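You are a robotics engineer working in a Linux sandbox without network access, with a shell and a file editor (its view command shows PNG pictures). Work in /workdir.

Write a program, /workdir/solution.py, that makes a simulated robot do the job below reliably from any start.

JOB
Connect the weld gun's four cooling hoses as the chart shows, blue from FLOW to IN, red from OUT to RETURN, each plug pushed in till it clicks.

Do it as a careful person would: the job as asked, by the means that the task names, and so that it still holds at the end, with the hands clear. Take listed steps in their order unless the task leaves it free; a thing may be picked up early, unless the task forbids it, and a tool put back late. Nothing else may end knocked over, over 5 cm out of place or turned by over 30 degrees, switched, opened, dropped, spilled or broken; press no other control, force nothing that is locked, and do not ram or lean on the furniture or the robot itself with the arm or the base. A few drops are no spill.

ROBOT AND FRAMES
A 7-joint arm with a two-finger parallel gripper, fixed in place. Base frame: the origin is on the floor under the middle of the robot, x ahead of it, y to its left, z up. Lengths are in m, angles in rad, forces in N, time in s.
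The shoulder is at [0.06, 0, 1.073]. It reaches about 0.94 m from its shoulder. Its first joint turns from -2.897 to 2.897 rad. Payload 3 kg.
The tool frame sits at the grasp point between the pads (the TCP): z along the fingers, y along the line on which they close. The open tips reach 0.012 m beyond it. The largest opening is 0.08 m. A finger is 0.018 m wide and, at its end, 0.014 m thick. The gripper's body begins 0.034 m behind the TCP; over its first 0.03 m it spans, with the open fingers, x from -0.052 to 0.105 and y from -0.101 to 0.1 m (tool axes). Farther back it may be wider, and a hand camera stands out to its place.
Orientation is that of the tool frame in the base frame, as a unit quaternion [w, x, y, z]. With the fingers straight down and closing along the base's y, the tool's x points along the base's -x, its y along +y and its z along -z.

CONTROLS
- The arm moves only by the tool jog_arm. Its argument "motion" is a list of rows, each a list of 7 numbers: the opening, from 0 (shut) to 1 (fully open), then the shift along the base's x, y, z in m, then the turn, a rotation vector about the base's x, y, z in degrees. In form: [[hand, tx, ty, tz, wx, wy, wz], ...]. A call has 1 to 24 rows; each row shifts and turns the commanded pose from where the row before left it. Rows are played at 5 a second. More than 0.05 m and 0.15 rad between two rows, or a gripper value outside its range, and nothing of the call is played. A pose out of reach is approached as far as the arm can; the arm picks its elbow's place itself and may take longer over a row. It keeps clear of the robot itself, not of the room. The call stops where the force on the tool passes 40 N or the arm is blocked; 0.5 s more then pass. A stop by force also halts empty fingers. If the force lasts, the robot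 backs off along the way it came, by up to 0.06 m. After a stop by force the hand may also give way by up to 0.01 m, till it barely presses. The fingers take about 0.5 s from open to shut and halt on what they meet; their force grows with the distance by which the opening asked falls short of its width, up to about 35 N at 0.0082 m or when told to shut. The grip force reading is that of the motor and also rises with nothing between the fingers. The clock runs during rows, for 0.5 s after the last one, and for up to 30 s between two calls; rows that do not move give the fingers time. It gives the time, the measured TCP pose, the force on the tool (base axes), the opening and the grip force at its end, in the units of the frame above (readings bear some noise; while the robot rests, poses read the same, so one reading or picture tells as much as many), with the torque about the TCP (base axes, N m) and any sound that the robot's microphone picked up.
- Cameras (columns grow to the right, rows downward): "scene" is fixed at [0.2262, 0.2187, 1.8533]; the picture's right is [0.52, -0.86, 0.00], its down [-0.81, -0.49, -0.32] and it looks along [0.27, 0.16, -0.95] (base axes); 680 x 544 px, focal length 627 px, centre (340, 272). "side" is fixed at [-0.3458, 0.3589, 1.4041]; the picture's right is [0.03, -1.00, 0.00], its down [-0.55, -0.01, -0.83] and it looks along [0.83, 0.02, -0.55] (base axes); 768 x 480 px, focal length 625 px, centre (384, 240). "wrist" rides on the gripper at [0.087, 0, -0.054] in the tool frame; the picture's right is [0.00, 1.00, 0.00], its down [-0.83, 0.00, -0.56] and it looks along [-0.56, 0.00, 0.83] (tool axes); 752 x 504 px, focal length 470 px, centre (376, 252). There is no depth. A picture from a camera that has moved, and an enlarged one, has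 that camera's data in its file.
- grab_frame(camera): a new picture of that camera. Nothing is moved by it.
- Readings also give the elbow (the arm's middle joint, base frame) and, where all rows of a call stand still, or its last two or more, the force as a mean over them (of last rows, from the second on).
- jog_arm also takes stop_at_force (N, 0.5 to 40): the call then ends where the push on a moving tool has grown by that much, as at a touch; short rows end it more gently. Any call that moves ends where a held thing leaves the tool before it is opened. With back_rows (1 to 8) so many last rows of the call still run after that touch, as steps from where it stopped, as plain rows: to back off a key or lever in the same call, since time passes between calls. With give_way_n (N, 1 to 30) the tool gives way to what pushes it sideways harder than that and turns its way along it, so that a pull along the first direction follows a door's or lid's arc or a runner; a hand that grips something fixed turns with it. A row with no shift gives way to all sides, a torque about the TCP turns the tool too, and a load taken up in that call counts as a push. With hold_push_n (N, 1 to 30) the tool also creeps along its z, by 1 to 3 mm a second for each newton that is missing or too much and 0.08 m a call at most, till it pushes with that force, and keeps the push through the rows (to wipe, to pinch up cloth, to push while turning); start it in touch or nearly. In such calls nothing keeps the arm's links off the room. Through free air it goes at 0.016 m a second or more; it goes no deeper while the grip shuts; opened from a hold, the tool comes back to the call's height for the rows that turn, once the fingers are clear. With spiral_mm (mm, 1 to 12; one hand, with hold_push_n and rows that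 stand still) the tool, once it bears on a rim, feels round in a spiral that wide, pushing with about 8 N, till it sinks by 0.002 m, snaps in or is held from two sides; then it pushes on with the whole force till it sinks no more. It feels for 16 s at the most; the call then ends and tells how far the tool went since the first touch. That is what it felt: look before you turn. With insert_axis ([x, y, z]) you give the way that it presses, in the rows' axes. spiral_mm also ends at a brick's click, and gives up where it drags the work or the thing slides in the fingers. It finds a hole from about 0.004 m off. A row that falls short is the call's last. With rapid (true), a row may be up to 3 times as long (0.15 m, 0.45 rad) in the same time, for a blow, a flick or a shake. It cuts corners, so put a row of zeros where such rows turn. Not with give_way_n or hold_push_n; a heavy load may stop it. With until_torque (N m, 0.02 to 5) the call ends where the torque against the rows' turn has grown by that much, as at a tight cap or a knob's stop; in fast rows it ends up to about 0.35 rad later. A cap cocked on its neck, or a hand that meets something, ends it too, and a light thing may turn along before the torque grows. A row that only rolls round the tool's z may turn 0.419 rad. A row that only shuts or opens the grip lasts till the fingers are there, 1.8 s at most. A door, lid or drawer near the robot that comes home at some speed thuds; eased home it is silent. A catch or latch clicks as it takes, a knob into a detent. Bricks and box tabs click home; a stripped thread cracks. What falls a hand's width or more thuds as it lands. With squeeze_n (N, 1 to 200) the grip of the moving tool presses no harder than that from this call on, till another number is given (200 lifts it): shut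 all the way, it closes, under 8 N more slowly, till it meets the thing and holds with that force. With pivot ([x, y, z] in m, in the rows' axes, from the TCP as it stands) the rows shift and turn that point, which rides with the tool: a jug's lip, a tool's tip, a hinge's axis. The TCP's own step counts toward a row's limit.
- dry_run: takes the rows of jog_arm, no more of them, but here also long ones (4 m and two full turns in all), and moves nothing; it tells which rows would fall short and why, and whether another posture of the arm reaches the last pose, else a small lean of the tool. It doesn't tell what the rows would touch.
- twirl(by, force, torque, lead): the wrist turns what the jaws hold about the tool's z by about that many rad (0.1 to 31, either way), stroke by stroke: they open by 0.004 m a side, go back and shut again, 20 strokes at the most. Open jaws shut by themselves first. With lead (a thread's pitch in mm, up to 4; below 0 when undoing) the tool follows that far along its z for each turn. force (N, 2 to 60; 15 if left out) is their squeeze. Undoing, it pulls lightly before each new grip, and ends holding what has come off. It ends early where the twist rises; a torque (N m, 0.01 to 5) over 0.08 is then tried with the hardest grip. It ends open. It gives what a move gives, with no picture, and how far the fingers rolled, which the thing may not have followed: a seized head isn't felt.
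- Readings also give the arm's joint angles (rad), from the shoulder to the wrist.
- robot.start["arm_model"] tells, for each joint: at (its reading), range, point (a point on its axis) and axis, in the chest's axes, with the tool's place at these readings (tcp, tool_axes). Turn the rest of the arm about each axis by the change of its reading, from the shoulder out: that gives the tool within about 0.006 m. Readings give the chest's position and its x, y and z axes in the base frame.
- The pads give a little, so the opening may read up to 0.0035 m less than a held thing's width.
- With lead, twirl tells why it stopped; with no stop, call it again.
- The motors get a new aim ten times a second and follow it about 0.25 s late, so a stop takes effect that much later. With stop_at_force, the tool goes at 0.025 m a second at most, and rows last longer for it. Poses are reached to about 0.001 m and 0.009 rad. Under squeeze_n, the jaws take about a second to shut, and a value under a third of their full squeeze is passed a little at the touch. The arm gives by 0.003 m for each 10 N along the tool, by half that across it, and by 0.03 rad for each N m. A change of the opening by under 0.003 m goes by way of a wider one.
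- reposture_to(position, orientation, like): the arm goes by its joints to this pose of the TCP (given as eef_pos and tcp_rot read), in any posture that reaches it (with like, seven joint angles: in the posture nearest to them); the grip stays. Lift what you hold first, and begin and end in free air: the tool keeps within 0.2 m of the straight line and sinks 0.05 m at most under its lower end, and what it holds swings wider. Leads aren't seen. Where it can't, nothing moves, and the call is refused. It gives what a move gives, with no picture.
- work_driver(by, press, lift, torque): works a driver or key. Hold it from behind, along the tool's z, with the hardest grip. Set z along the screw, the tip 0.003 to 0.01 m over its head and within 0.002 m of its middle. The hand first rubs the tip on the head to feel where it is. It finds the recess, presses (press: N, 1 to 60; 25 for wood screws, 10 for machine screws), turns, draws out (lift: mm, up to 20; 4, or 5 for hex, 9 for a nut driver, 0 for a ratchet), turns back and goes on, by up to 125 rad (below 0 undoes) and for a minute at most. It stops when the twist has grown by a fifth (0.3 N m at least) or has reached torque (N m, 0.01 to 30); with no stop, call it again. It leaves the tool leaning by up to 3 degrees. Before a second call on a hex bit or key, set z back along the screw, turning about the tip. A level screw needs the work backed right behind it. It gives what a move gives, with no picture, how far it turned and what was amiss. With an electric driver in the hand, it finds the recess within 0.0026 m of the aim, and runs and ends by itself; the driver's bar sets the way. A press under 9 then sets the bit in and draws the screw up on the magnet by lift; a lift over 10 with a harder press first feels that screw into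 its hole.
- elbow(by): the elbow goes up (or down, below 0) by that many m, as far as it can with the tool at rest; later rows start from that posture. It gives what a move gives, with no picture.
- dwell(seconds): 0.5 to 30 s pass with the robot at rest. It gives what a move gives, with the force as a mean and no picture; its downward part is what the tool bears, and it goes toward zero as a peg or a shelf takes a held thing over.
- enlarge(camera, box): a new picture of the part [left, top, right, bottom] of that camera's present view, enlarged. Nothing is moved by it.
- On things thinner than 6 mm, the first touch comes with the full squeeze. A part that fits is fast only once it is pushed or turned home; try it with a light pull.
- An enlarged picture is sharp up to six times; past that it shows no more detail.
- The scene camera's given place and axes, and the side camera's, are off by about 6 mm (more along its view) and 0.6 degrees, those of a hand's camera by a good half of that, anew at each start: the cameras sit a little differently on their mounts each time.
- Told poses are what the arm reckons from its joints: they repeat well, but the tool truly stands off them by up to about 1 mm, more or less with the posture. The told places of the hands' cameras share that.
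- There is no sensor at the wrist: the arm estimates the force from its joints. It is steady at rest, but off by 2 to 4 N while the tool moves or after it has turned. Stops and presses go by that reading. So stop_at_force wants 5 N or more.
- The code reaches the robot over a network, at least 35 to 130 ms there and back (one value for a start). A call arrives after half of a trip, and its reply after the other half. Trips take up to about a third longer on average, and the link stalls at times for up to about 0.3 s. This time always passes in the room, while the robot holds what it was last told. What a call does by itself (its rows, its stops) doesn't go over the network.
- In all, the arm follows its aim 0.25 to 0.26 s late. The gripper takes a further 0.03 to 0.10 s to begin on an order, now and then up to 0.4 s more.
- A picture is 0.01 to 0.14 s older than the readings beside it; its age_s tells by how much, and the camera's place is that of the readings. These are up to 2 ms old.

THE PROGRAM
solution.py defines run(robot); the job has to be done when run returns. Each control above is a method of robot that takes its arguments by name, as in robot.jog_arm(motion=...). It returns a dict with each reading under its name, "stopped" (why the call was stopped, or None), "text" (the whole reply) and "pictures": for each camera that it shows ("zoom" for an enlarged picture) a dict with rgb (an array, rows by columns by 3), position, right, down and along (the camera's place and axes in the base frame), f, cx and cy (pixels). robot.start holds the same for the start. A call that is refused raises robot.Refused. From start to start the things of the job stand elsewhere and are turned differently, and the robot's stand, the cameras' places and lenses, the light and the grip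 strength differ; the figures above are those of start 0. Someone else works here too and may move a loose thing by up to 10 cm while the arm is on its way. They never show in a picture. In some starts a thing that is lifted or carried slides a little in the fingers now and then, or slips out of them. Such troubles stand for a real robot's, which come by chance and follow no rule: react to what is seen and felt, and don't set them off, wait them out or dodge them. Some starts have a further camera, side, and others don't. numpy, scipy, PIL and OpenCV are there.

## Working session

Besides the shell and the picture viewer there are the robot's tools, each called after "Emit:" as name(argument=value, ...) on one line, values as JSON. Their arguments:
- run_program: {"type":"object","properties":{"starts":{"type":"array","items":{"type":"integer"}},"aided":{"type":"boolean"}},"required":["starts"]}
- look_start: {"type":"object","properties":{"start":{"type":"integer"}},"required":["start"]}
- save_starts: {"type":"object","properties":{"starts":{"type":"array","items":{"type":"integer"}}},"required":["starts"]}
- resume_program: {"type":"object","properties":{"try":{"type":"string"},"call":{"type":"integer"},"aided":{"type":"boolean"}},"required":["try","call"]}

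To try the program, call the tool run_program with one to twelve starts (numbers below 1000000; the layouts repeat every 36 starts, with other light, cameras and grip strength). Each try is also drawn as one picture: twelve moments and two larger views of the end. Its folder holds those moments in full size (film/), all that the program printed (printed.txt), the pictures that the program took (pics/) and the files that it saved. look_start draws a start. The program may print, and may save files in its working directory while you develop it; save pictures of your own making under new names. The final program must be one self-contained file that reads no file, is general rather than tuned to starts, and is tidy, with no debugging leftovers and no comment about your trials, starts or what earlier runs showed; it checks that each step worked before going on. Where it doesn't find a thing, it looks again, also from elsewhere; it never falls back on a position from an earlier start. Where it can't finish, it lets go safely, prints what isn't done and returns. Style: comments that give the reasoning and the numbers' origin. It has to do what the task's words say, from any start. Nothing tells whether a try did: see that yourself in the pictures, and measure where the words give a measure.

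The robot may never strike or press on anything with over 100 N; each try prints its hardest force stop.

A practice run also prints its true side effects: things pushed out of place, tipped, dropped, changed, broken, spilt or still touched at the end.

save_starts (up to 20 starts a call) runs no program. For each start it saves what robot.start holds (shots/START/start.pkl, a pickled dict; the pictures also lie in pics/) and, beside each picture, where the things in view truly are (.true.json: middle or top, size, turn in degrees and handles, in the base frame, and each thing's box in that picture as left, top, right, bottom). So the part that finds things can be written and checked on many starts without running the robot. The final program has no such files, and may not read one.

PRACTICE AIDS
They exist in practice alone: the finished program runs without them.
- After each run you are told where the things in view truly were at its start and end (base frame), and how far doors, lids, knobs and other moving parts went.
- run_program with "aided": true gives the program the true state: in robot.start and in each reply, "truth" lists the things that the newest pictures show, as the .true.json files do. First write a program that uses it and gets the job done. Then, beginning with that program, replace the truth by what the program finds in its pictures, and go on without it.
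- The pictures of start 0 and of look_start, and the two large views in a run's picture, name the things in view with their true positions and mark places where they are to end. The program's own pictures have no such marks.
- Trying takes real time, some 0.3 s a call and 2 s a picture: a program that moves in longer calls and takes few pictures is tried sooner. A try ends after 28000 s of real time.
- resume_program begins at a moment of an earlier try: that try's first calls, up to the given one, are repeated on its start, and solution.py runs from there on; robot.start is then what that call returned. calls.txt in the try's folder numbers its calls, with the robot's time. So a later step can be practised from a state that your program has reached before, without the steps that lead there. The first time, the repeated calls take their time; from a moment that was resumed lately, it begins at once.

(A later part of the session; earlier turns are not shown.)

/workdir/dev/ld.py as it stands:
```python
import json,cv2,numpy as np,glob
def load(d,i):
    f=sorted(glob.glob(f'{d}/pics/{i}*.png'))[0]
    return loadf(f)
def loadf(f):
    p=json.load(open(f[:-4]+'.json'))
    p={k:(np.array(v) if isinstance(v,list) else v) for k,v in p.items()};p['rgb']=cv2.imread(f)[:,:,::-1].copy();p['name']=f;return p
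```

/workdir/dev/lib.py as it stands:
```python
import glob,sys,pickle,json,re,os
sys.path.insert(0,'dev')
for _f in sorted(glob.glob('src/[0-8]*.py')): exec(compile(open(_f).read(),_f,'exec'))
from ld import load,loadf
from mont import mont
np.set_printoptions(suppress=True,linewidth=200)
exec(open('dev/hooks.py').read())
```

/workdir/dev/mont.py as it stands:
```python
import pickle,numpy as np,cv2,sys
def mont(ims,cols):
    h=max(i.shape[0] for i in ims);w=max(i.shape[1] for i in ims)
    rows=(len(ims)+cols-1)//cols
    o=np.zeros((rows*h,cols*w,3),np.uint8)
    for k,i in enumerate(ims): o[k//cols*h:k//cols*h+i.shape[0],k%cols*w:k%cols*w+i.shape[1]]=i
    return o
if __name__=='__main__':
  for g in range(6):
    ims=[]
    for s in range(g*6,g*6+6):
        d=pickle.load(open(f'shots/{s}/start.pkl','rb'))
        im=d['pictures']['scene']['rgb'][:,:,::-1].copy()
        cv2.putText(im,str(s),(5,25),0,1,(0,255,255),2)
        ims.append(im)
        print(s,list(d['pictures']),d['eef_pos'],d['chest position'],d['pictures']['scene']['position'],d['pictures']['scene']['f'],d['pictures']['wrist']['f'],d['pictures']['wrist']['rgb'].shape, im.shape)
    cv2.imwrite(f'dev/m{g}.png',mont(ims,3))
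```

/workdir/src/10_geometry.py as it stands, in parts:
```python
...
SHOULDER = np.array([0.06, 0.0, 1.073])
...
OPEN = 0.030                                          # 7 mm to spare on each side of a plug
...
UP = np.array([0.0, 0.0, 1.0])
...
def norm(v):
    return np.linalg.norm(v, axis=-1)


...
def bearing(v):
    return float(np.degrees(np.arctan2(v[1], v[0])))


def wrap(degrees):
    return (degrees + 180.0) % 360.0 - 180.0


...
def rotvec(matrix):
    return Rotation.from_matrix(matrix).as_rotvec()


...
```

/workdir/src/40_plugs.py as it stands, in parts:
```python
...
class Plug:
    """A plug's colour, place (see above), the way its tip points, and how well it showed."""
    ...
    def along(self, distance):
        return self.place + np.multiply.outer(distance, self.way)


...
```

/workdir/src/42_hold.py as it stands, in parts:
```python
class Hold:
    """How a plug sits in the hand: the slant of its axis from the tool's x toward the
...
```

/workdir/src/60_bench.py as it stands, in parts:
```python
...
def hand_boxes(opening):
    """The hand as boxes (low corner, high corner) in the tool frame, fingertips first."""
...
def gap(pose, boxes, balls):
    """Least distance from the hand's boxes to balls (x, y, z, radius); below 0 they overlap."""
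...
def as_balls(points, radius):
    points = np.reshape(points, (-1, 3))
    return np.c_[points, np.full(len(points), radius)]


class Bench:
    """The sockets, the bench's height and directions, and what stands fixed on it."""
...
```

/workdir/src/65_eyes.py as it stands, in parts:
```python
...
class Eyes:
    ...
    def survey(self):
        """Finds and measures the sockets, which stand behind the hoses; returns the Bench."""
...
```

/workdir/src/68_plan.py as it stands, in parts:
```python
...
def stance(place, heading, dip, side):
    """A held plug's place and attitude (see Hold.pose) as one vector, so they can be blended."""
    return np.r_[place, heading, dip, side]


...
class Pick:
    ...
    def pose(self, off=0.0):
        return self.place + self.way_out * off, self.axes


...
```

```bash
cd /workdir; grep -v -E "refit|dry" runs/010_start3/log.txt | grep -v -E "^     [0-9]+ .*dip -?[0-9] " | cut -c1-130
```

```text
 survey [0.6024 0.3903 0.7408] -135.0 [ 1.7 -1.4  4.6 -2.7  4.9 -0.4] 5 [-0.01  0.03]
== ('red', 'transformer OUT', 'RETURN 1') 20.0
  look 1 call 26
   picks [(0, 42.0, 0, 0.0), (2, 42.0, 0, 0.0), (0, 35.0, 0, 0.7), (2, 35.0, 0, 0.7)]
   heading 130 sides [(-160, 1.17), (-170, 1.19), (-150, 1.21), (-180, 1.25), (-140, 1.32), (-190, 1.35)]
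   hold 35 slant 39.8 back 20.5 shallow 6.7 y -1.2 res 0.54 0.0152 [1.  0.5 0.2 2.2 1.2 0.7 0.7]
   heading 130 sides [(-160, 1.21), (-170, 1.23), (-150, 1.25), (-180, 1.29), (-140, 1.36), (-190, 1.39)]
   hold 39 slant 40.2 back 19.9 shallow 7.0 y -0.6 res 0.34 0.0152 [-1.  -1.   2.   1.9  0.   0.7  1.7]
   SEAT transformer OUT [-0.1  0.6 -1.7] [-0.0003, 0.0, -0.0091] [2.4, -2.1, 3.4]
== ('red', 'RETURN 1', 'transformer OUT') 62.5
  look 2 call 52
     0 red transformer OUT mate 1
     1 red [ -27 -170   13] head -87 dip 48 sc 0.90 mate 0
   picks [(1, 42.0, 0, 0.0), (1, 42.0, -15, 0.03), (1, 42.0, 15, 0.03), (1, 42.0, -30, 0.11), (1, 42.0, 30, 0.11), (1, 35.0, 0, 0.
   heading 22 sides [(-60, 1.19), (-70, 1.24), (-80, 1.49), (-90, 1.86), (-100, 2.35)]
   hold 61 slant 40.3 back 22.1 shallow 4.5 y -0.9 res 0.24 0.015 [ 0.7  0.3 -0.1  2.4  0.1  0.3 -0.3]
   heading 22 sides [(-60, 2.47), (-70, 2.57), (-80, 2.92), (-90, 3.29), (-100, 3.74)]
   hold 64 slant 40.4 back 22.0 shallow 4.9 y -1.0 res 0.18 0.015 [ 0.2  0.9  0.3  1.5 -1.8 -0.5  1. ]
   SEAT RETURN 1 [-0.3 -0.8 -1.3] [-0.0002, -0.001, -0.0064] [2.1, 2.3, 0.4]
      call 69 111.4 jog_arm  {'out of reach, approached as far as the arm can': 'row 7 (row 7: joint 5, 6 at its end (1 is at the 
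== ('red', 'gun OUT', 'RETURN 2') 111.4
  look 3 call 77
     0 red transformer OUT end [-422  121   29]
     1 red RETURN 1 end [-248   74  166]
   picks [(2, 42.0, 0, 0.0), (2, 35.0, 0, 0.7), (3, 42.0, 0, 2.0), (3, 35.0, 0, 2.7)]
   heading 60 sides [(-20, 1.49), (-30, 1.57), (-40, 1.73), (-50, 2.0), (-190, 2.08), (-60, 2.39)]
   hold 86 slant 39.7 back 21.8 shallow 7.1 y -1.2 res 0.60 0.015 [ 0.2  0.5 -0.2  2.1 -1.4  0.6 -0.8]
   heading 60 sides [(-20, 1.44), (-30, 1.52), (-40, 1.68), (-50, 1.95), (-190, 2.26), (-60, 2.34)]
   hold 90 slant 40.4 back 21.0 shallow 7.4 y -1.5 res 0.55 0.015 [ 0.   1.   0.2  1.1  0.7  1.4 -2.1]
   SEAT gun OUT [ 0.3  0.3 -0.8] [0.0011, 0.0003, -0.0062] [2.1, 0.7, -0.3]
      call 95 162.2 jog_arm  {'out of reach, approached as far as the arm can': 'row 5 (row 5: the arm is stretched; short by 0.01
== ('red', 'RETURN 2', 'gun OUT') 162.2
  look 4 call 103
     2 red gun OUT mate 3
     3 red [  64 -195   11] head -86 dip 40 sc 0.91 mate 2
   picks [(3, 42.0, 0, 0.0), (3, 42.0, -15, 0.03), (3, 42.0, 15, 0.03), (3, 42.0, -30, 0.11), (3, 42.0, 30, 0.11), (3, 35.0, 0, 0.
   heading 169 sides [(-90, 1.85), (-80, 1.85), (-100, 2.16), (-70, 2.37), (-110, 2.47)]
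   hold 112 slant 38.4 back 20.2 shallow 6.0 y -0.6 res 0.10 0.015 [ 0.4  0.4  0.   2.3 -0.   0.5 -0.4]
   heading 169 sides [(-110, 2.32), (-100, 2.44), (-90, 2.76), (-80, 3.26), (-70, 3.84)]
   hold 115 slant 38.2 back 20.3 shallow 5.7 y -0.8 res 0.12 0.015 [ 1.2  0.8 -0.6  1.7  2.8  0.1 -2.3]
   SEAT RETURN 2 [-0.2 -0.  -0.9] [-0.0002, -0.0004, -0.0061] [0.4, -2.7, 1.3]
== ('blue', 'FLOW 1', 'transformer IN') 203.8
  look 5 call 128
     0 red transformer OUT end [-431  131   26]
     1 red RETURN 1 end [-222   96  145]
   picks [(5, 42.0, 0, 0.0), (5, 35.0, 0, 0.7)]
   heading 40 sides [(-50, 1.25), (-40, 1.27), (-60, 1.46), (-70, 1.78), (-30, 1.91), (-80, 2.21)]
   hold 137 slant 41.5 back 20.4 shallow 7.0 y -0.8 res 0.33 0.015 [ 0.6  0.4  0.3  2.3 -0.8  1.1 -0.3]
   heading 40 sides [(-50, 1.28), (-40, 1.3), (-60, 1.49), (-70, 1.81), (-30, 1.96), (-80, 2.25)]
   hold 141 slant 41.9 back 19.6 shallow 8.9 y -0.5 res 0.15 0.015 [ 2.7 -0.9 -2.1  2.2  0.4  0.  -1.6]
   SEAT FLOW 1 [-0.   1.  -1.1] [0.0, -0.0002, -0.006] [1.4, 0.0, -0.8]
== ('blue', 'transformer IN', 'FLOW 1') 250.6
      gone? transformer OUT [0.52 0.33 0.47]
      gone? RETURN 2 [0.54 0.41 0.31]
  look 6 call 154
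     2 red gun OUT end [  65 -120  317]
     3 red RETURN 2 end [  63 -133  325]
     4 blue FLOW 1 mate 5
     5 blue [-221 -152   10] head -93 dip 39 sc 0.92 mate 4
   picks [(5, 42.0, 0, 0.0), (5, 42.0, -15, 0.03), (5, 42.0, 15, 0.03), (5, 42.0, -30, 0.11), (5, 42.0, 30, 0.11), (5, 35.0, 0, 0.
   heading 159 sides [(-170, 1.3), (-180, 1.44), (-160, 1.6), (-150, 2.24), (-90, 3.18), (-100, 3.71)]
   hold 163 slant 37.7 back 20.6 shallow 7.1 y -0.9 res 0.61 0.0152 [ 0.9  0.4  0.1  2.2 -0.1  0.5  0.3]
   heading 159 sides [(-170, 1.66), (-160, 1.92)]
   hold 166 slant 38.1 back 19.9 shallow 6.8 y -0.5 res 0.47 0.0152 [ 1.6  0.9 -0.7  1.5 -0.4  1.   2. ]
   SEAT transformer IN [-0.2  0.6 -0.7] [-0.0004, 0.0001, -0.0061] [3.8, -3.8, -2.2]
== ('blue', 'FLOW 2', 'gun IN') 290.3
  look 7 call 179
     2 red gun OUT end [294 236  69]
     3 red RETURN 2 end [ -93 -109  308]
   picks []
  look 8 call 187
   picks []
draw [ 147 -106    4] [-32.   0. -32.] [ 148 -200   12] [-45.   0. -45.] 0 1.5522979962956311
== ('blue', 'FLOW 2', 'gun IN') 338.6
  look 9 call 210
     2 red gun OUT end [268 221  78]
     3 red RETURN 2 end [ 89  31 209]
   picks [(6, 42.0, 0, 0.0), (6, 35.0, 0, 0.7)]
   heading 150 sides [(-100, 2.09), (-90, 2.21), (-110, 2.35), (-150, 2.55), (-180, 2.73), (-190, 2.82)]
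   hold 219 slant 41.5 back 21.0 shallow 7.5 y -0.7 res 0.07 0.015 [ 0.5  0.6 -0.3  2.   0.7  1.3  0.3]
   heading 150 sides [(-100, 2.04), (-90, 2.2), (-110, 2.3), (-150, 2.61), (-120, 2.7), (-180, 2.77)]
   hold 223 slant 40.5 back 20.6 shallow 5.8 y -0.4 res 0.06 0.015 [ 1.2  0.6 -0.6  2.   2.6  0.3 -2.3]
   SEAT FLOW 2 [-1.1 -0.8 -1.2] [-0.0014, -0.0008, -0.0136] [3.4, 1.9, 2.4]
== ('blue', 'gun IN', 'FLOW 2') 384.5
  look 10 call 236
     0 red transformer OUT end [-47 -49 328]
     1 red RETURN 1 end [-209  123  124]
     4 blue FLOW 1 end [-221   92  142]
     5 blue transformer IN end [  0 -85 289]
     6 blue FLOW 2 mate 7
     7 blue [ 273 -114    9] head -41 dip 36 sc 0.90 mate 6
   picks [(7, 42.0, -15, 0.03), (7, 42.0, -30, 0.11), (7, 42.0, 0, 0.33), (7, 35.0, -15, 0.73), (7, 35.0, -30, 0.88), (7, 35.0, 0,
   heading 15 sides [(-80, 1.86), (-90, 1.89), (-70, 2.05), (-100, 2.5), (-110, 2.68)]
   hold 245 slant 41.5 back 21.0 shallow 4.5 y -1.2 res 0.07 0.015 [ 0.4  0.7 -0.2  1.9 -0.2  0.5 -1. ]
   heading 15 sides [(-80, 2.25), (-70, 2.33), (-90, 2.52), (-110, 6.08)]
   hold 248 slant 41.8 back 20.9 shallow 4.6 y -0.4 res 0.05 0.015 [ 0.5  0.6 -0.1  1.8  1.8  0.4 -2.1]
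   SEAT gun IN [ 0.5  1.1 -0.9] [0.0005, 0.0009, -0.0062] [1.8, -1.1, -1.9]
      gone? FLOW 2 [0.49 0.24 0.58]
  look 11 call 261
all four hoses are connected
```

Emit:
run_program(starts=[1,2,4,10,14,16])

```text
start 1: the program ran to its end; ended at 388 s after 246 calls; force stops 0; side effects: none; picture: runs/011_start1/film.png
truly, at the start (base frame, m): blue hose middle [0.222, 0.551, 0.744]; blue hose plug middle [0.091, 0.675, 0.748], turned -133.0 degrees; blue hose plug middle [0.352, 0.425, 0.748], turned -133.0 degrees; red hose middle [0.351, 0.483, 0.744]; red hose plug middle [0.236, 0.623, 0.748], turned -140.0 degrees; red hose plug middle [0.464, 0.341, 0.748], turned -140.0 degrees; blue hose middle [0.633, 0.236, 0.744]; blue hose plug middle [0.503, 0.361, 0.748], turned -133.0 degrees; blue hose plug middle [0.763, 0.109, 0.748], turned -133.0 degrees; red hose middle [0.713, 0.204, 0.744]; red hose plug middle [0.592, 0.337, 0.748], turned -141.0 degrees; red hose plug middle [0.813, 0.051, 0.748], turned -142.0 degrees
truly, at the end (base frame, m): blue hose middle [0.615, 0.436, 0.907]; blue hose plug middle [0.57, 0.448, 0.809], turned 160.0 degrees; blue hose plug middle [0.67, 0.391, 0.815], turned 53.0 degrees; red hose middle [0.484, 0.589, 0.91]; red hose plug middle [0.564, 0.545, 0.809], turned -90.0 degrees; red hose plug middle [0.408, 0.61, 0.831], turned -20.0 degrees; blue hose middle [0.477, 0.582, 0.91]; blue hose plug middle [0.45, 0.653, 0.831], turned 143.0 degrees; blue hose plug middle [0.518, 0.499, 0.81], turned 83.0 degrees; red hose middle [0.658, 0.438, 0.901]; red hose plug middle [0.615, 0.493, 0.809], turned -130.0 degrees; red hose plug middle [0.709, 0.351, 0.815], turned 114.0 degrees
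all four hoses are connected

start 2: the program ran to its end; ended at 492 s after 310 calls; force stops 0; side effects: none; picture: runs/011_start2/film.png
truly, at the start (base frame, m): blue hose middle [0.22, 0.551, 0.744]; blue hose plug middle [0.084, 0.669, 0.748], turned -130.0 degrees; blue hose plug middle [0.356, 0.431, 0.748], turned -130.0 degrees; red hose middle [0.311, 0.574, 0.744]; red hose plug middle [0.2, 0.716, 0.748], turned -141.0 degrees; red hose plug middle [0.421, 0.43, 0.748], turned -141.0 degrees; blue hose middle [0.636, 0.294, 0.746]; blue hose plug middle [0.478, 0.366, 0.748], turned 67.0 degrees; blue hose plug middle [0.74, 0.152, 0.748], turned -142.0 degrees; red hose middle [0.572, 0.349, 0.744]; red hose plug middle [0.449, 0.481, 0.748], turned -119.0 degrees; red hose plug middle [0.689, 0.209, 0.748], turned -138.0 degrees
truly, at the end (base frame, m): blue hose middle [0.483, 0.579, 0.912]; blue hose plug middle [0.45, 0.653, 0.831], turned 135.0 degrees; blue hose plug middle [0.519, 0.499, 0.81], turned 98.0 degrees; red hose middle [0.484, 0.587, 0.91]; red hose plug middle [0.408, 0.61, 0.831], turned 147.0 degrees; red hose plug middle [0.564, 0.544, 0.809], turned 57.0 degrees; blue hose middle [0.63, 0.429, 0.91]; blue hose plug middle [0.669, 0.391, 0.815], turned 170.0 degrees; blue hose plug middle [0.57, 0.448, 0.809], turned 40.0 degrees; red hose middle [0.657, 0.441, 0.9]; red hose plug middle [0.615, 0.493, 0.809], turned -143.0 degrees; red hose plug middle [0.709, 0.351, 0.815], turned 112.0 degrees
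draw [ 271 -110    4] [-47.   0. -47.] [ 271 -200   12] [-45.   0. -45.] 0 1.5838774729451788
trying again: no plug shows any more in transformer IN
all four hoses are connected

start 4: the program ran to its end; ended at 403 s after 271 calls; force stops 0; side effects: none; picture: runs/011_start4/film.png
truly, at the start (base frame, m): blue hose middle [0.343, 0.449, 0.744]; blue hose plug middle [0.226, 0.587, 0.748], turned -139.0 degrees; blue hose plug middle [0.459, 0.31, 0.748], turned -139.0 degrees; red hose middle [0.305, 0.595, 0.744]; red hose plug middle [0.18, 0.725, 0.748], turned -135.0 degrees; red hose plug middle [0.43, 0.463, 0.748], turned -135.0 degrees; blue hose middle [0.741, 0.271, 0.744]; blue hose plug middle [0.601, 0.384, 0.748], turned -135.0 degrees; blue hose plug middle [0.854, 0.126, 0.748], turned -135.0 degrees; red hose middle [0.632, 0.308, 0.744]; red hose plug middle [0.495, 0.426, 0.748], turned -130.0 degrees; red hose plug middle [0.768, 0.188, 0.748], turned -130.0 degrees
truly, at the end (base frame, m): blue hose middle [0.515, 0.622, 0.91]; blue hose plug middle [0.486, 0.688, 0.831], turned -170.0 degrees; blue hose plug middle [0.554, 0.534, 0.809], turned 90.0 degrees; red hose middle [0.527, 0.612, 0.91]; red hose plug middle [0.444, 0.646, 0.831], turned 155.0 degrees; red hose plug middle [0.6, 0.58, 0.809], turned 131.0 degrees; blue hose middle [0.665, 0.464, 0.909]; blue hose plug middle [0.705, 0.426, 0.815], turned 164.0 degrees; blue hose plug middle [0.605, 0.484, 0.809], turned 39.0 degrees; red hose middle [0.691, 0.477, 0.899]; red hose plug middle [0.65, 0.529, 0.809], turned -114.0 degrees; red hose plug middle [0.745, 0.387, 0.815], turned 120.0 degrees
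trying again: the plug sits in the hand so that it can't be seated
all four hoses are connected

start 10: the program ran to its end; ended at 448 s after 277 calls; force stops 0; side effects: none; picture: runs/011_start10/film.png
truly, at the start (base frame, m): blue hose middle [0.328, 0.614, 0.744]; blue hose plug middle [0.215, 0.756, 0.748], turned -141.0 degrees; blue hose plug middle [0.44, 0.472, 0.748], turned -141.0 degrees; red hose middle [0.339, 0.526, 0.747]; red hose plug middle [0.188, 0.629, 0.748], turned -123.0 degrees; red hose plug middle [0.49, 0.429, 0.748], turned 56.0 degrees; blue hose middle [0.675, 0.193, 0.747]; blue hose plug middle [0.541, 0.314, 0.748], turned 48.0 degrees; blue hose plug middle [0.808, 0.07, 0.748], turned -152.0 degrees; red hose middle [0.741, 0.15, 0.744]; red hose plug middle [0.632, 0.292, 0.748], turned -140.0 degrees; red hose plug middle [0.848, 0.005, 0.748], turned -138.0 degrees
truly, at the end (base frame, m): blue hose middle [0.55, 0.506, 0.909]; blue hose plug middle [0.59, 0.428, 0.809], turned -88.0 degrees; blue hose plug middle [0.521, 0.582, 0.831], turned -51.0 degrees; red hose middle [0.543, 0.476, 0.885]; red hose plug middle [0.478, 0.54, 0.831], turned 166.0 degrees; red hose plug middle [0.635, 0.474, 0.809], turned 108.0 degrees; blue hose middle [0.706, 0.333, 0.905]; blue hose plug middle [0.64, 0.377, 0.809], turned 49.0 degrees; blue hose plug middle [0.74, 0.32, 0.815], turned -156.0 degrees; red hose middle [0.724, 0.364, 0.901]; red hose plug middle [0.686, 0.422, 0.809], turned -148.0 degrees; red hose plug middle [0.78, 0.281, 0.815], turned 112.0 degrees
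draw [  51 -113    8] [-235.    0. -235.] [  50 -200   12] [-225.    0. -225.] 0 0.6612981875977278
all four hoses are connected

start 14: the program ran to its end; ended at 976 s after 619 calls; force stops 0; side effects: none; picture: runs/011_start14/film.png
truly, at the start (base frame, m): blue hose middle [0.534, 0.392, 0.744]; blue hose plug middle [0.412, 0.526, 0.748], turned -137.0 degrees; blue hose plug middle [0.654, 0.257, 0.748], turned -137.0 degrees; red hose middle [0.396, 0.403, 0.744]; red hose plug middle [0.266, 0.529, 0.748], turned -134.0 degrees; red hose plug middle [0.524, 0.274, 0.748], turned -134.0 degrees; blue hose middle [0.717, 0.177, 0.744]; blue hose plug middle [0.584, 0.304, 0.748], turned -126.0 degrees; blue hose plug middle [0.873, 0.086, 0.748], turned -126.0 degrees; red hose middle [0.749, 0.083, 0.744]; red hose plug middle [0.596, 0.18, 0.748], turned -122.0 degrees; red hose plug middle [0.9, -0.016, 0.748], turned -122.0 degrees
truly, at the end (base frame, m): blue hose middle [0.534, 0.392, 0.744]; blue hose plug middle [0.412, 0.526, 0.748], turned -136.0 degrees; blue hose plug middle [0.654, 0.257, 0.748], turned -138.0 degrees; red hose middle [0.586, 0.476, 0.91]; red hose plug middle [0.514, 0.504, 0.831], turned 29.0 degrees; red hose plug middle [0.67, 0.438, 0.809], turned 81.0 degrees; blue hose middle [0.615, 0.476, 0.907]; blue hose plug middle [0.557, 0.546, 0.831], turned -65.0 degrees; blue hose plug middle [0.625, 0.393, 0.809], turned -103.0 degrees; red hose middle [0.758, 0.33, 0.9]; red hose plug middle [0.721, 0.387, 0.809], turned -138.0 degrees; red hose plug middle [0.815, 0.245, 0.815], turned 93.0 degrees
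trying again: no hose for FLOW 2 can be seen where the hand can take it
trying again: no hose for FLOW 2 can be seen where the hand can take it
trying again: no hose for FLOW 2 can be seen where the hand can take it
trying again: no hose for FLOW 2 can be seen where the hand can take it
trying again: no hose for FLOW 2 can be seen where the hand can take it
trying again: no hose for FLOW 2 can be seen where the hand can take it
trying again: no hose for FLOW 2 can be seen where the hand can take it
not done: blue hose FLOW 2 - gun IN

start 16: the program ran to its end; ended at 932 s after 566 calls; force stops 0; side effects: none; picture: runs/011_start16/film.png
truly, at the start (base frame, m): blue hose middle [0.174, 0.427, 0.744]; blue hose plug middle [0.044, 0.554, 0.748], turned -134.0 degrees; blue hose plug middle [0.302, 0.299, 0.748], turned -134.0 degrees; red hose middle [0.296, 0.454, 0.749]; red hose plug middle [0.149, 0.557, 0.748], turned -127.0 degrees; red hose plug middle [0.437, 0.339, 0.748], turned -127.0 degrees; blue hose middle [0.513, 0.254, 0.744]; blue hose plug middle [0.376, 0.373, 0.748], turned -129.0 degrees; blue hose plug middle [0.655, 0.142, 0.748], turned -129.0 degrees; red hose middle [0.524, 0.16, 0.744]; red hose plug middle [0.361, 0.237, 0.748], turned -115.0 degrees; red hose plug middle [0.687, 0.081, 0.748], turned -115.0 degrees
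truly, at the end (base frame, m): blue hose middle [0.413, 0.504, 0.909]; blue hose plug middle [0.38, 0.582, 0.831], turned -45.0 degrees; blue hose plug middle [0.448, 0.428, 0.809], turned -94.0 degrees; red hose middle [0.585, 0.361, 0.901]; red hose plug middle [0.544, 0.423, 0.809], turned -135.0 degrees; red hose plug middle [0.639, 0.281, 0.815], turned 96.0 degrees; blue hose middle [0.539, 0.362, 0.907]; blue hose plug middle [0.599, 0.32, 0.815], turned -166.0 degrees; blue hose plug middle [0.499, 0.378, 0.809], turned 32.0 degrees; red hose middle [0.419, 0.506, 0.912]; red hose plug middle [0.493, 0.473, 0.809], turned -101.0 degrees; red hose plug middle [0.337, 0.54, 0.831], turned -28.0 degrees
trying again: the hand met something on its way down
draw [-248 -203    4] [-54.   0. -54.] [-248 -200   12] [-45.   0. -45.] 0 0.5581395348837209
draw [-286 -196    8] [-26.   0. -26.] [-279 -200   13] [-45.   0. -45.] 0 0.18604651162790697
draw [-321 -210    8] [-225.    0. -225.] [-321 -200   11] [-225.    0. -225.] 0 0.18604651162790697
trying again: the hand met something on its way down
draw [-115 -140    4] [-211.    0. -211.] [-116 -200   12] [-225.    0. -225.] 0 0.9302325581395349
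draw [295 -87   4] [-34.   0. -34.] [ 296 -200   12] [-45.   0. -45.] 0 0.7693798449612426
all four hoses are connected
```

```bash
cd /workdir; echo S2; grep -n -E "==|call [0-9]+ [0-9f]|gone|trying|SEAT" runs/011_start2/log.txt | tail -n 22 | cut -c1-170; echo S4; grep -B9 -A1 "trying" runs/011_start4/log.txt | cut -c1-150; echo S16; grep -B14 "trying" runs/011_start16/log.txt | cut -c1-200; echo S14; grep -m1 -B10 "no hose" runs/011_start14/log.txt | cut -c1-150; grep -E "^(trying|draw)" runs/011_start14/log.txt | uniq -c
```

```text
S2
141:   SEAT transformer IN [ 1.6 -1.3 -1.1] [0.0001, -0.0008, -0.0129] [0.3, -0.7, -0.2]
142:      call 233 364.2 jog_arm  {'out of reach, approached as far as the arm can': 'row 4 (row 4: the arm is stretched; short by 0.007 m and 0.0 rad)'} [0.4, -0.3, -1.5
143:      call 234 366.2 jog_arm  {'out of reach, approached as far as the arm can': 'row 5 (row 5: the arm is stretched; short by 0.01 m and 0.0 rad)'} [-0.1, 0.7, 0.4] 
144:      gone? RETURN 1 [0.27 0.34 0.36]
145:      gone? RETURN 2 [0.44 0.29 0.29]
146:      gone? FLOW 1 [0.43 0.19 0.34]
150:== ('blue', 'FLOW 2', 'gun IN') 377.0
151:      gone? RETURN 1 [0.3  0.51 0.34]
152:      gone? gun OUT [0.2]
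153:      gone? RETURN 2 [0.31 0.47 0.46]
154:      gone? FLOW 1 [0.34 0.39 0.38]
155:      gone? transformer IN [0.24 0.03 0.33]
161:      gone? transformer IN [0.24 0.03 0.33 0.44]
171:   SEAT FLOW 2 [ 1.2 -0.1 -1.2] [0.0003, 0.0001, -0.0066] [-3.3, -1.9, -0.3]
172:== ('blue', 'gun IN', 'FLOW 2') 441.3
173:      gone? RETURN 1 [0.17 0.45 0.53]
174:      gone? gun OUT [0.42 0.34 0.56]
175:      gone? RETURN 2 [0.33 0.31 0.13]
176:      gone? FLOW 1 [0.6  0.26 0.6 ]
177:      gone? FLOW 2 [0.43 0.24 0.32]
191:   SEAT gun IN [ 1.  -0.3 -0.9] [0.0002, -0.0001, -0.007] [-2.2, 0.5, -2.1]
192:      gone? RETURN 1 [0.53 0.34 0.33]
S4
   heading 159 sides [(-170, 1.34), (-180, 1.57), (-160, 1.64), (-150, 2.28), (-90, 3.24), (-80, 4.37)]
      dry 157 would fall short: row 12, 13 (row 12: the arm is stretched; short by 0.044 m and 0.244 rad; no clear posture r
      dry 158 would fall short: row 10, 11, 12, 13 (row 10: the arm is stretched; short by 0.007 m and 0.035 rad; no clear p
      dry 159 would fall short: row 13 (row 13: the arm is stretched; short by 0.012 m and 0.0 rad; no clear posture reaches
   refit [-0.3  0.  -1.1] 0.7 1.0
   hold 167 slant 37.5 back 20.6 shallow 6.8 y 0.5 res 0.08 0.0149 [ 1.1  0.8  0.1  1.6 -0.1  0.8  1.2]
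   heading 159 sides [(-170, 1.95), (-160, 2.08)]
      dry 168 would fall short: row 7, 8, 9 (row 7: the arm is stretched; short by 0.011 m and 0.07 rad; no clear posture re
      dry 169 would fall short: row 8, 9 (row 8: the arm is stretched; short by 0.004 m and 0.017 rad; no clear posture reac
trying again: the plug sits in the hand so that it can't be seated
== ('blue', 'transformer IN', 'FLOW 1') 252.9
S16
     5 blue [ -56 -123    9] head -177 dip -3 sc 0.90 end [288 -88   2]
   picks [(2, 42.0, 0, 0.0), (2, 35.0, 0, 0.7)]
   heading 130 sides [(-160, 1.28), (-150, 1.3), (-170, 1.31), (-180, 1.38), (-140, 1.4), (-190, 1.49)]
      dry 28 would fall short: row 9, 10, 11, 12 (row 9: the arm would meet the robot's body; short by 0.021 m and 0.052 ra
      dry 29 would fall short: row 8, 9, 10, 11, 12, 13 (row 8: the arm would meet the robot's body; short by 0.007 m and 0
   refit [-0.   0.2 -0.3] 1.8 1.0
   hold 37 slant 39.1 back 20.7 shallow 7.0 y -0.8 res 0.51 0.0149 [ 0.7  0.4 -0.3  2.4  0.8  1.1  0.3]
   heading 130 sides [(-160, 1.29), (-150, 1.32), (-170, 1.32), (-180, 1.4), (-140, 1.42), (-190, 1.51)]
      dry 38 would fall short: row 4, 5, 6, 7, 8, 9 (row 4: the arm would meet the robot's body; short by 0.01 m and 0.035 
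      dry 39 would fall short: row 4, 5, 6, 7, 8, 9 (row 4: the arm would meet the robot's body; short by 0.018 m and 0.052
      dry 40 would fall short: row 5, 6, 7, 8, 9 (row 5: the arm would meet the robot's body; short by 0.054 m and 0.14 rad
      dry 41 would fall short: row 5, 6, 7, 8, 9 (row 5: the arm would meet the robot's body; short by 0.05 m and 0.122 rad
      dry 42 would fall short: row 4, 5, 6, 7, 8, 9 (row 4: the arm would meet the robot's body; short by 0.023 m and 0.087
      dry 43 would fall short: row 4, 5, 6, 7 (row 4: the arm would meet the robot's body; short by 0.003 m and 0.0 rad; an
trying again: the plug sits in the hand so that it can't be seated
--
     7 blue [322 -89   9] head 3 dip -2 sc 0.77 mate 5
   picks [(1, 42.0, 0, 2.0), (1, 35.0, 0, 2.7), (3, 42.0, 0, 2.71), (3, 35.0, 0, 3.53)]
   heading 130 sides [(-160, 1.28), (-150, 1.3), (-170, 1.31), (-180, 1.38), (-140, 1.4), (-190, 1.49)]
      dry 66 would fall short: row 9, 10, 11 (row 9: the arm would meet the robot's body; short by 0.016 m and 0.035 rad; a
      dry 67 would fall short: row 8, 9, 10, 11 (row 8: the arm would meet the robot's body; short by 0.022 m and 0.07 rad;
   refit [ 0.3  0.5 -0.8] 0.8 1.0
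   hold 75 slant 39.4 back 20.2 shallow 7.6 y -1.4 res 0.54 0.0147 [0.4 0.4 0.  2.4 0.6 1.  0.4]
   heading 130 sides [(-160, 1.31), (-150, 1.34), (-170, 1.34), (-180, 1.42), (-140, 1.44), (-190, 1.53)]
      dry 76 would fall short: row 4, 5, 6, 7, 8, 9 (row 4: the arm would meet the robot's body; short by 0.01 m and 0.035 
      dry 77 would fall short: row 4, 5, 6, 7, 8, 9 (row 4: the arm would meet the robot's body; short by 0.024 m and 0.07 
      dry 78 would fall short: row 5, 6, 7, 8, 9 (row 5: the arm would meet the robot's body; short by 0.051 m and 0.122 ra
      dry 79 would fall short: row 5, 6, 7, 8, 9 (row 5: the arm would meet the robot's body; short by 0.052 m and 0.122 ra
      dry 80 would fall short: row 4, 5, 6, 7, 8, 9 (row 4: the arm would meet the robot's body; short by 0.035 m and 0.122
      dry 81 would fall short: row 4, 5, 6, 7 (row 4: the arm would meet the robot's body; short by 0.003 m and 0.0 rad; an
trying again: the plug sits in the hand so that it can't be seated
--
     4 blue [ -56 -128    8] head -175 dip -1 sc 0.89 mate 3
     5 blue [ -39 -228    9] head -2 dip -2 sc 0.81 end [-225 -232   65]
   picks []
  look 10 call 194
     2 red [ 13 -96  10] head 21 dip -3 sc 0.94 mate 3
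     3 red [-347 -209    8] head -166 dip 2 sc 0.92 mate 2
     4 blue [-419 -229    8] head 179 dip -0 sc 0.92 mate 6
     5 blue [ -56 -128    9] head -174 dip -3 sc 0.90 mate 7
     6 blue [ -39 -228    9] head -2 dip -3 sc 0.90 mate 4
     7 blue [322 -89   9] head 3 dip -2 sc 0.77 mate 5
   picks [(3, 42.0, 0, 5.0), (3, 35.0, 0, 5.7)]
   heading 60 sides [(-20, 1.42), (-30, 1.5), (-40, 1.67), (-50, 1.95), (-190, 2.14), (-60, 2.35)]
   refit [ 0.2  0.5 -0.3] 1.7 1.0
      call 200 298.0 jog_arm stopped in row 11: the force on the tool changed by as much as was asked; the commanded po {} [-0.5, -2.0, 2.8] [0.1211, 0.5133, 0.7609]
trying again: the hand met something on its way down
--
     4 blue [ -56 -128    9] head -174 dip -2 sc 0.87 mate 3
     5 blue [ -38 -228   10] head -2 dip -3 sc 0.80 end [-111 -256  149]
   picks []
  look 12 call 219
     2 red [ 13 -96   9] head 21 dip -2 sc 0.94 mate 3
     3 red [-347 -209    8] head -166 dip 2 sc 0.77 mate 2
     4 blue [-419 -229    8] head 178 dip 0 sc 0.92 mate 6
     5 blue [ -56 -128    9] head -174 dip -1 sc 0.91 mate 7
     6 blue [ -39 -227    9] head -2 dip -1 sc 0.91 mate 4
     7 blue [322 -88   9] head 3 dip -2 sc 0.77 mate 5
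   picks [(3, 42.0, 0, 6.98), (3, 35.0, 0, 7.67)]
   heading 60 sides [(-20, 1.42), (-30, 1.5), (-40, 1.67), (-50, 1.95), (-190, 2.14), (-60, 2.35)]
   refit [ 0.2  0.5 -0.4] 1.8 1.0
      call 225 337.5 jog_arm stopped in row 11: the force on the tool changed by as much as was asked; the commanded po {} [2.3, -1.4, 1.5] [0.1215, 0.5127, 0.7613]
trying again: the hand met something on its way down
--
     4 blue [ -55 -133    8] head -173 dip 1 sc 0.90 mate 3
     5 blue [ -37 -219    9] head -18 dip -2 sc 0.75 end [-370 -186    1]
   picks [(2, 35.0, 0, 4.74)]
  look 20 call 325
     2 red [  7 -95   9] head 28 dip -3 sc 0.94 mate 3
     3 red [-349 -213    7] head -170 dip 3 sc 0.92 mate 2
     4 blue [-410 -193    7] head -174 dip 1 sc 0.92 mate 6
     5 blue [ -55 -133    9] head -171 dip -2 sc 0.91 mate 7
     6 blue [ -37 -219    9] head -18 dip -2 sc 0.87 mate 4
     7 blue [322 -88   8] head 5 dip 1 sc 0.77 mate 5
   picks [(2, 35.0, 0, 4.77)]
   heading 60 sides [(-20, 1.41), (-30, 1.5), (-40, 1.67), (-50, 1.94), (-60, 2.34), (-70, 2.88)]
   refit [ 0.3  0.4 -1.1] 1.4 1.0
      call 331 520.9 jog_arm stopped in row 11: the force on the tool changed by as much as was asked; the commanded po {} [-0.5, 0.4, 1.6] [0.4145, 0.359, 0.7611]
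trying again: the hand met something on its way down
S14
     6 blue [-290  -87    8] head 175 dip -2 sc 0.92 mate 7
     7 blue [  90 -108    6] head -4 dip 2 sc 0.91 mate 6
   picks []
      gone? transformer IN [0.29 0.32 0.56 0.45]
  look 14 call 293
     2 red gun OUT end [-26 -23 226]
     3 red RETURN 2 end [  65 -120  317]
     6 blue [  90 -109    7] head -6 dip -2 sc 0.95 mate 7
     7 blue [-290  -87    8] head 174 dip -1 sc 0.90 mate 6
   picks []
trying again: no hose for FLOW 2 can be seen where the hand can take it
      1 draw [283 -88   4] [-205.    0. -205.] [ 279 -200   12] [-225.    0. -225.] 0 0.9554263565891469
      1 trying again: no plug shows any more in transformer OUT
      1 draw [-195  -35  134] [-156.   62. -156.] [-104 -155   45] [-155.   62. -155.] 0 0.2790697674418605
     19 trying again: no hose for FLOW 2 can be seen where the hand can take it
```

```bash
cd /workdir && grep -A16 "trying" runs/011_start4/log.txt | grep -E "heading|dry|hold|SEAT" | cut -c1-150; grep -A26 "trying" runs/011_start4/log.txt | tail -n 9 | grep -E "heading|dry|hold|SEAT" | cut -c1-150; grep -h "out of reach" runs/011*/log.txt | cut -c1-260 | head -5; cat > dev/t11.py <<'E'
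exec(open('dev/lib.py').read())
out=pickle.load(open('dev/surv.pkl','rb'))
B={}
for d,(s,m,c) in list(out.items())+[(d,pickle.load(open(d,'rb'))) for d in glob.glob('runs/*/survey.pkl')]:
    b=Bench(s);B[(round(b.middle@b.right,2),round(b.middle@b.ahead,2))]=b
M=pickle.load(open('shots/0/start.pkl','rb'))['arm_model']
at=np.array(M['at']);rg=np.array(M['range']);P=np.array(M['point'])+[0,0,1.073];A=np.array(M['axis'])
def fk(q):
    p=np.array(M['tcp'])+[0,0,1.073];R=np.array(M['tool_axes']).T
    T=Rotation.from_rotvec(A*(q-at)[:,None]).as_matrix()
    for k in range(6,-1,-1): p=P[k]+T[k]@(p-P[k]);R=T[k]@R
    return p,R
def ik(pose):
    az=np.radians(bearing(pose[0]-SHOULDER));best=None
    for j5 in (0,-1,1):
        q0=np.array([az,.7,0,1.6,j5,.6,np.clip(np.radians(wrap(bearing(SHOULDER-pose[0])-bearing(pose[1][:,0])))-j5,-3,2)])
        def e(q):
            p,R=fk(q);return np.r_[(p-pose[0])*1000,rotvec(R@pose[1].T)*300,q[2]*.3]
        r=least_squares(e,q0,bounds=rg.T,max_nfev=40)
        if best is None or r.cost<best.cost: best=r
    return best.x,norm(best.fun[:6])
for k,b in sorted(B.items()):
    o=[]
    for side in (-170,-160,-150,-140,-130):
        q,e=ik(Hold(39,.006).pose(stance(b.sockets['transformer IN']-.003*UP,0,90,b.front+90+side)));o.append('%d:%.0f j4 %.2f j7 %.2f'%(side,e,q[3],q[6]))
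    print([float(x) for x in k],*o,sep=' | ')
b=B[k];pl=[Plug('red',b.sockets[n],-UP,n) for n in ('transformer OUT','RETURN 1')]
for sl in (35,38,42,46,50):
    boxes=hand_boxes(OPEN);hard=np.vstack([b.fixed,as_balls([p.along(np.linspace(-.026,.006,5)) for p in pl],.008)])
    print(sl,[(s,round(1000*gap(Hold(sl,.006).pose(stance(b.sockets['transformer IN'],0,90,b.front+90+s)),boxes[2:],hard))) for s in range(-170,-30,10)])
E
python3 dev/t11.py
```

```text
   heading 159 sides [(-170, 1.32), (-180, 1.57), (-160, 1.62), (-150, 2.25), (-90, 3.32), (-80, 4.35)]
      dry 184 would fall short: row 12, 13 (row 12: the arm is stretched; short by 0.044 m and 0.244 rad; no clear posture r
      dry 185 would fall short: row 10, 11, 12, 13 (row 10: the arm is stretched; short by 0.006 m and 0.035 rad; no clear p
   hold 193 slant 39.2 back 22.0 shallow 5.4 y 0.3 res 0.07 0.0149 [ 1.1  0.8  0.1  1.6 -0.1  0.8  1.3]
   heading 159 sides [(-170, 1.72), (-160, 1.94), (-150, 2.52), (-90, 5.14)]
      dry 194 would fall short: row 7, 8, 9 (row 7: the arm is stretched; short by 0.006 m and 0.035 rad; no clear posture r
      dry 195 would fall short: row 9 (row 9: the arm is stretched; short by 0.036 m and 0.0 rad; no clear posture reaches t
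   SEAT transformer IN [ 0.6 -0.5 -0.6] [-0.0003, 0.0009, -0.0094] [-2.6, 0.0, 1.2]
      call 179 287.4 jog_arm  {'out of reach, approached as far as the arm can': 'row 3 (row 3: the arm is stretched; short by 0.017 m and 0.0 rad)'} [-3.5, 0.9, -0.6] [0.4198, 0.6741, 0.8606]
      call 180 289.1 jog_arm  {'out of reach, approached as far as the arm can': 'row 6 (row 6: the arm is stretched; short by 0.011 m and 0.0 rad)'} [-4.6, -0.5, 0.0] [0.4199, 0.6725, 1.0291]
      call 93 144.3 jog_arm  {'out of reach, approached as far as the arm can': 'row 4 (row 4: the arm is stretched; short by 0.0 m and 0.0 rad)'} [-1.2, 6.4, 10.3] [0.7836, 0.2722, 0.8308]
      call 97 156.5 jog_arm  {'out of reach, approached as far as the arm can': 'row 4 (row 4: the arm is stretched; short by 0.0 m and 0.0 rad)'} [-0.8, 6.1, 13.9] [0.7833, 0.2727, 0.8305]
      call 101 164.6 jog_arm stopped in row 4: it sank and bears again, or is held from two sides; the commanded pose i {'out of reach, approached as far as the arm can': 'row 4 (row 4: the arm is stretched; short by 0.0 m and 0.0 rad)', 'heard': 'snap'} [0.0,
[-0.0, 0.7] | -170:0 j4 1.01 j7 2.08 | -160:0 j4 1.24 j7 2.08 | -150:0 j4 1.42 j7 2.08 | -140:0 j4 1.55 j7 2.08 | -130:0 j4 1.65 j7 2.08
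[0.05, 0.65] | -170:0 j4 1.52 j7 2.08 | -160:0 j4 1.66 j7 2.08 | -150:0 j4 1.78 j7 2.08 | -140:0 j4 1.88 j7 2.08 | -130:0 j4 1.96 j7 2.08
[0.05, 0.7] | -170:0 j4 1.24 j7 2.08 | -160:0 j4 1.42 j7 2.08 | -150:0 j4 1.56 j7 2.08 | -140:0 j4 1.67 j7 2.08 | -130:0 j4 1.75 j7 2.08
[0.05, 0.75] | -170:0 j4 0.77 j7 2.03 | -160:0 j4 1.08 j7 2.07 | -150:0 j4 1.28 j7 2.07 | -140:0 j4 1.42 j7 2.07 | -130:0 j4 1.52 j7 2.07
[0.05, 0.8] | -170:29 j4 0.47 j7 1.83 | -160:5 j4 0.47 j7 1.73 | -150:0 j4 0.91 j7 1.93 | -140:0 j4 1.13 j7 1.93 | -130:0 j4 1.27 j7 1.93
[0.1, 0.8] | -170:13 j4 0.47 j7 1.80 | -160:0 j4 0.80 j7 1.95 | -150:0 j4 1.08 j7 1.97 | -140:0 j4 1.25 j7 1.96 | -130:0 j4 1.36 j7 1.95
[0.15, 0.7] | -170:0 j4 1.49 j7 2.08 | -160:0 j4 1.63 j7 2.08 | -150:0 j4 1.74 j7 2.08 | -140:0 j4 1.83 j7 2.08 | -130:0 j4 1.89 j7 2.08
[0.15, 0.75] | -170:0 j4 1.18 j7 2.08 | -160:0 j4 1.36 j7 2.07 | -150:0 j4 1.50 j7 2.08 | -140:0 j4 1.60 j7 2.08 | -130:0 j4 1.66 j7 2.08
[0.2, 0.65] | -170:0 j4 1.81 j7 2.08 | -160:0 j4 1.92 j7 2.08 | -150:0 j4 2.01 j7 2.08 | -140:0 j4 2.07 j7 2.08 | -130:0 j4 1.70 j7 -0.90
[0.2, 0.7] | -170:0 j4 1.58 j7 2.08 | -160:0 j4 1.70 j7 2.08 | -150:0 j4 1.80 j7 2.08 | -140:0 j4 1.87 j7 2.08 | -130:0 j4 1.92 j7 2.08
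[0.2, 0.75] | -170:0 j4 1.28 j7 2.08 | -160:0 j4 1.43 j7 2.08 | -150:0 j4 1.55 j7 2.08 | -140:0 j4 1.64 j7 2.08 | -130:0 j4 1.69 j7 2.08
35 [(-170, 5), (-160, 8), (-150, 3), (-140, -2), (-130, -8), (-120, -6), (-110, -3), (-100, -2), (-90, -1), (-80, -2), (-70, -3), (-60, -6), (-50, -8), (-40, -2)]
38 [(-170, 5), (-160, 8), (-150, 3), (-140, -1), (-130, -7), (-120, -4), (-110, -1), (-100, 1), (-90, 1), (-80, 1), (-70, -1), (-60, -4), (-50, -7), (-40, -1)]
42 [(-170, 6), (-160, 8), (-150, 3), (-140, 0), (-130, -4), (-120, -1), (-110, 2), (-100, 4), (-90, 4), (-80, 4), (-70, 2), (-60, -1), (-50, -4), (-40, 0)]
46 [(-170, 8), (-160, 8), (-150, 3), (-140, 2), (-130, -1), (-120, 2), (-110, 5), (-100, 7), (-90, 7), (-80, 7), (-70, 5), (-60, 2), (-50, -1), (-40, 2)]
50 [(-170, 11), (-160, 8), (-150, 4), (-140, 3), (-130, 2), (-120, 4), (-110, 7), (-100, 9), (-90, 10), (-80, 9), (-70, 7), (-60, 4), (-50, 2), (-40, 3)]
```

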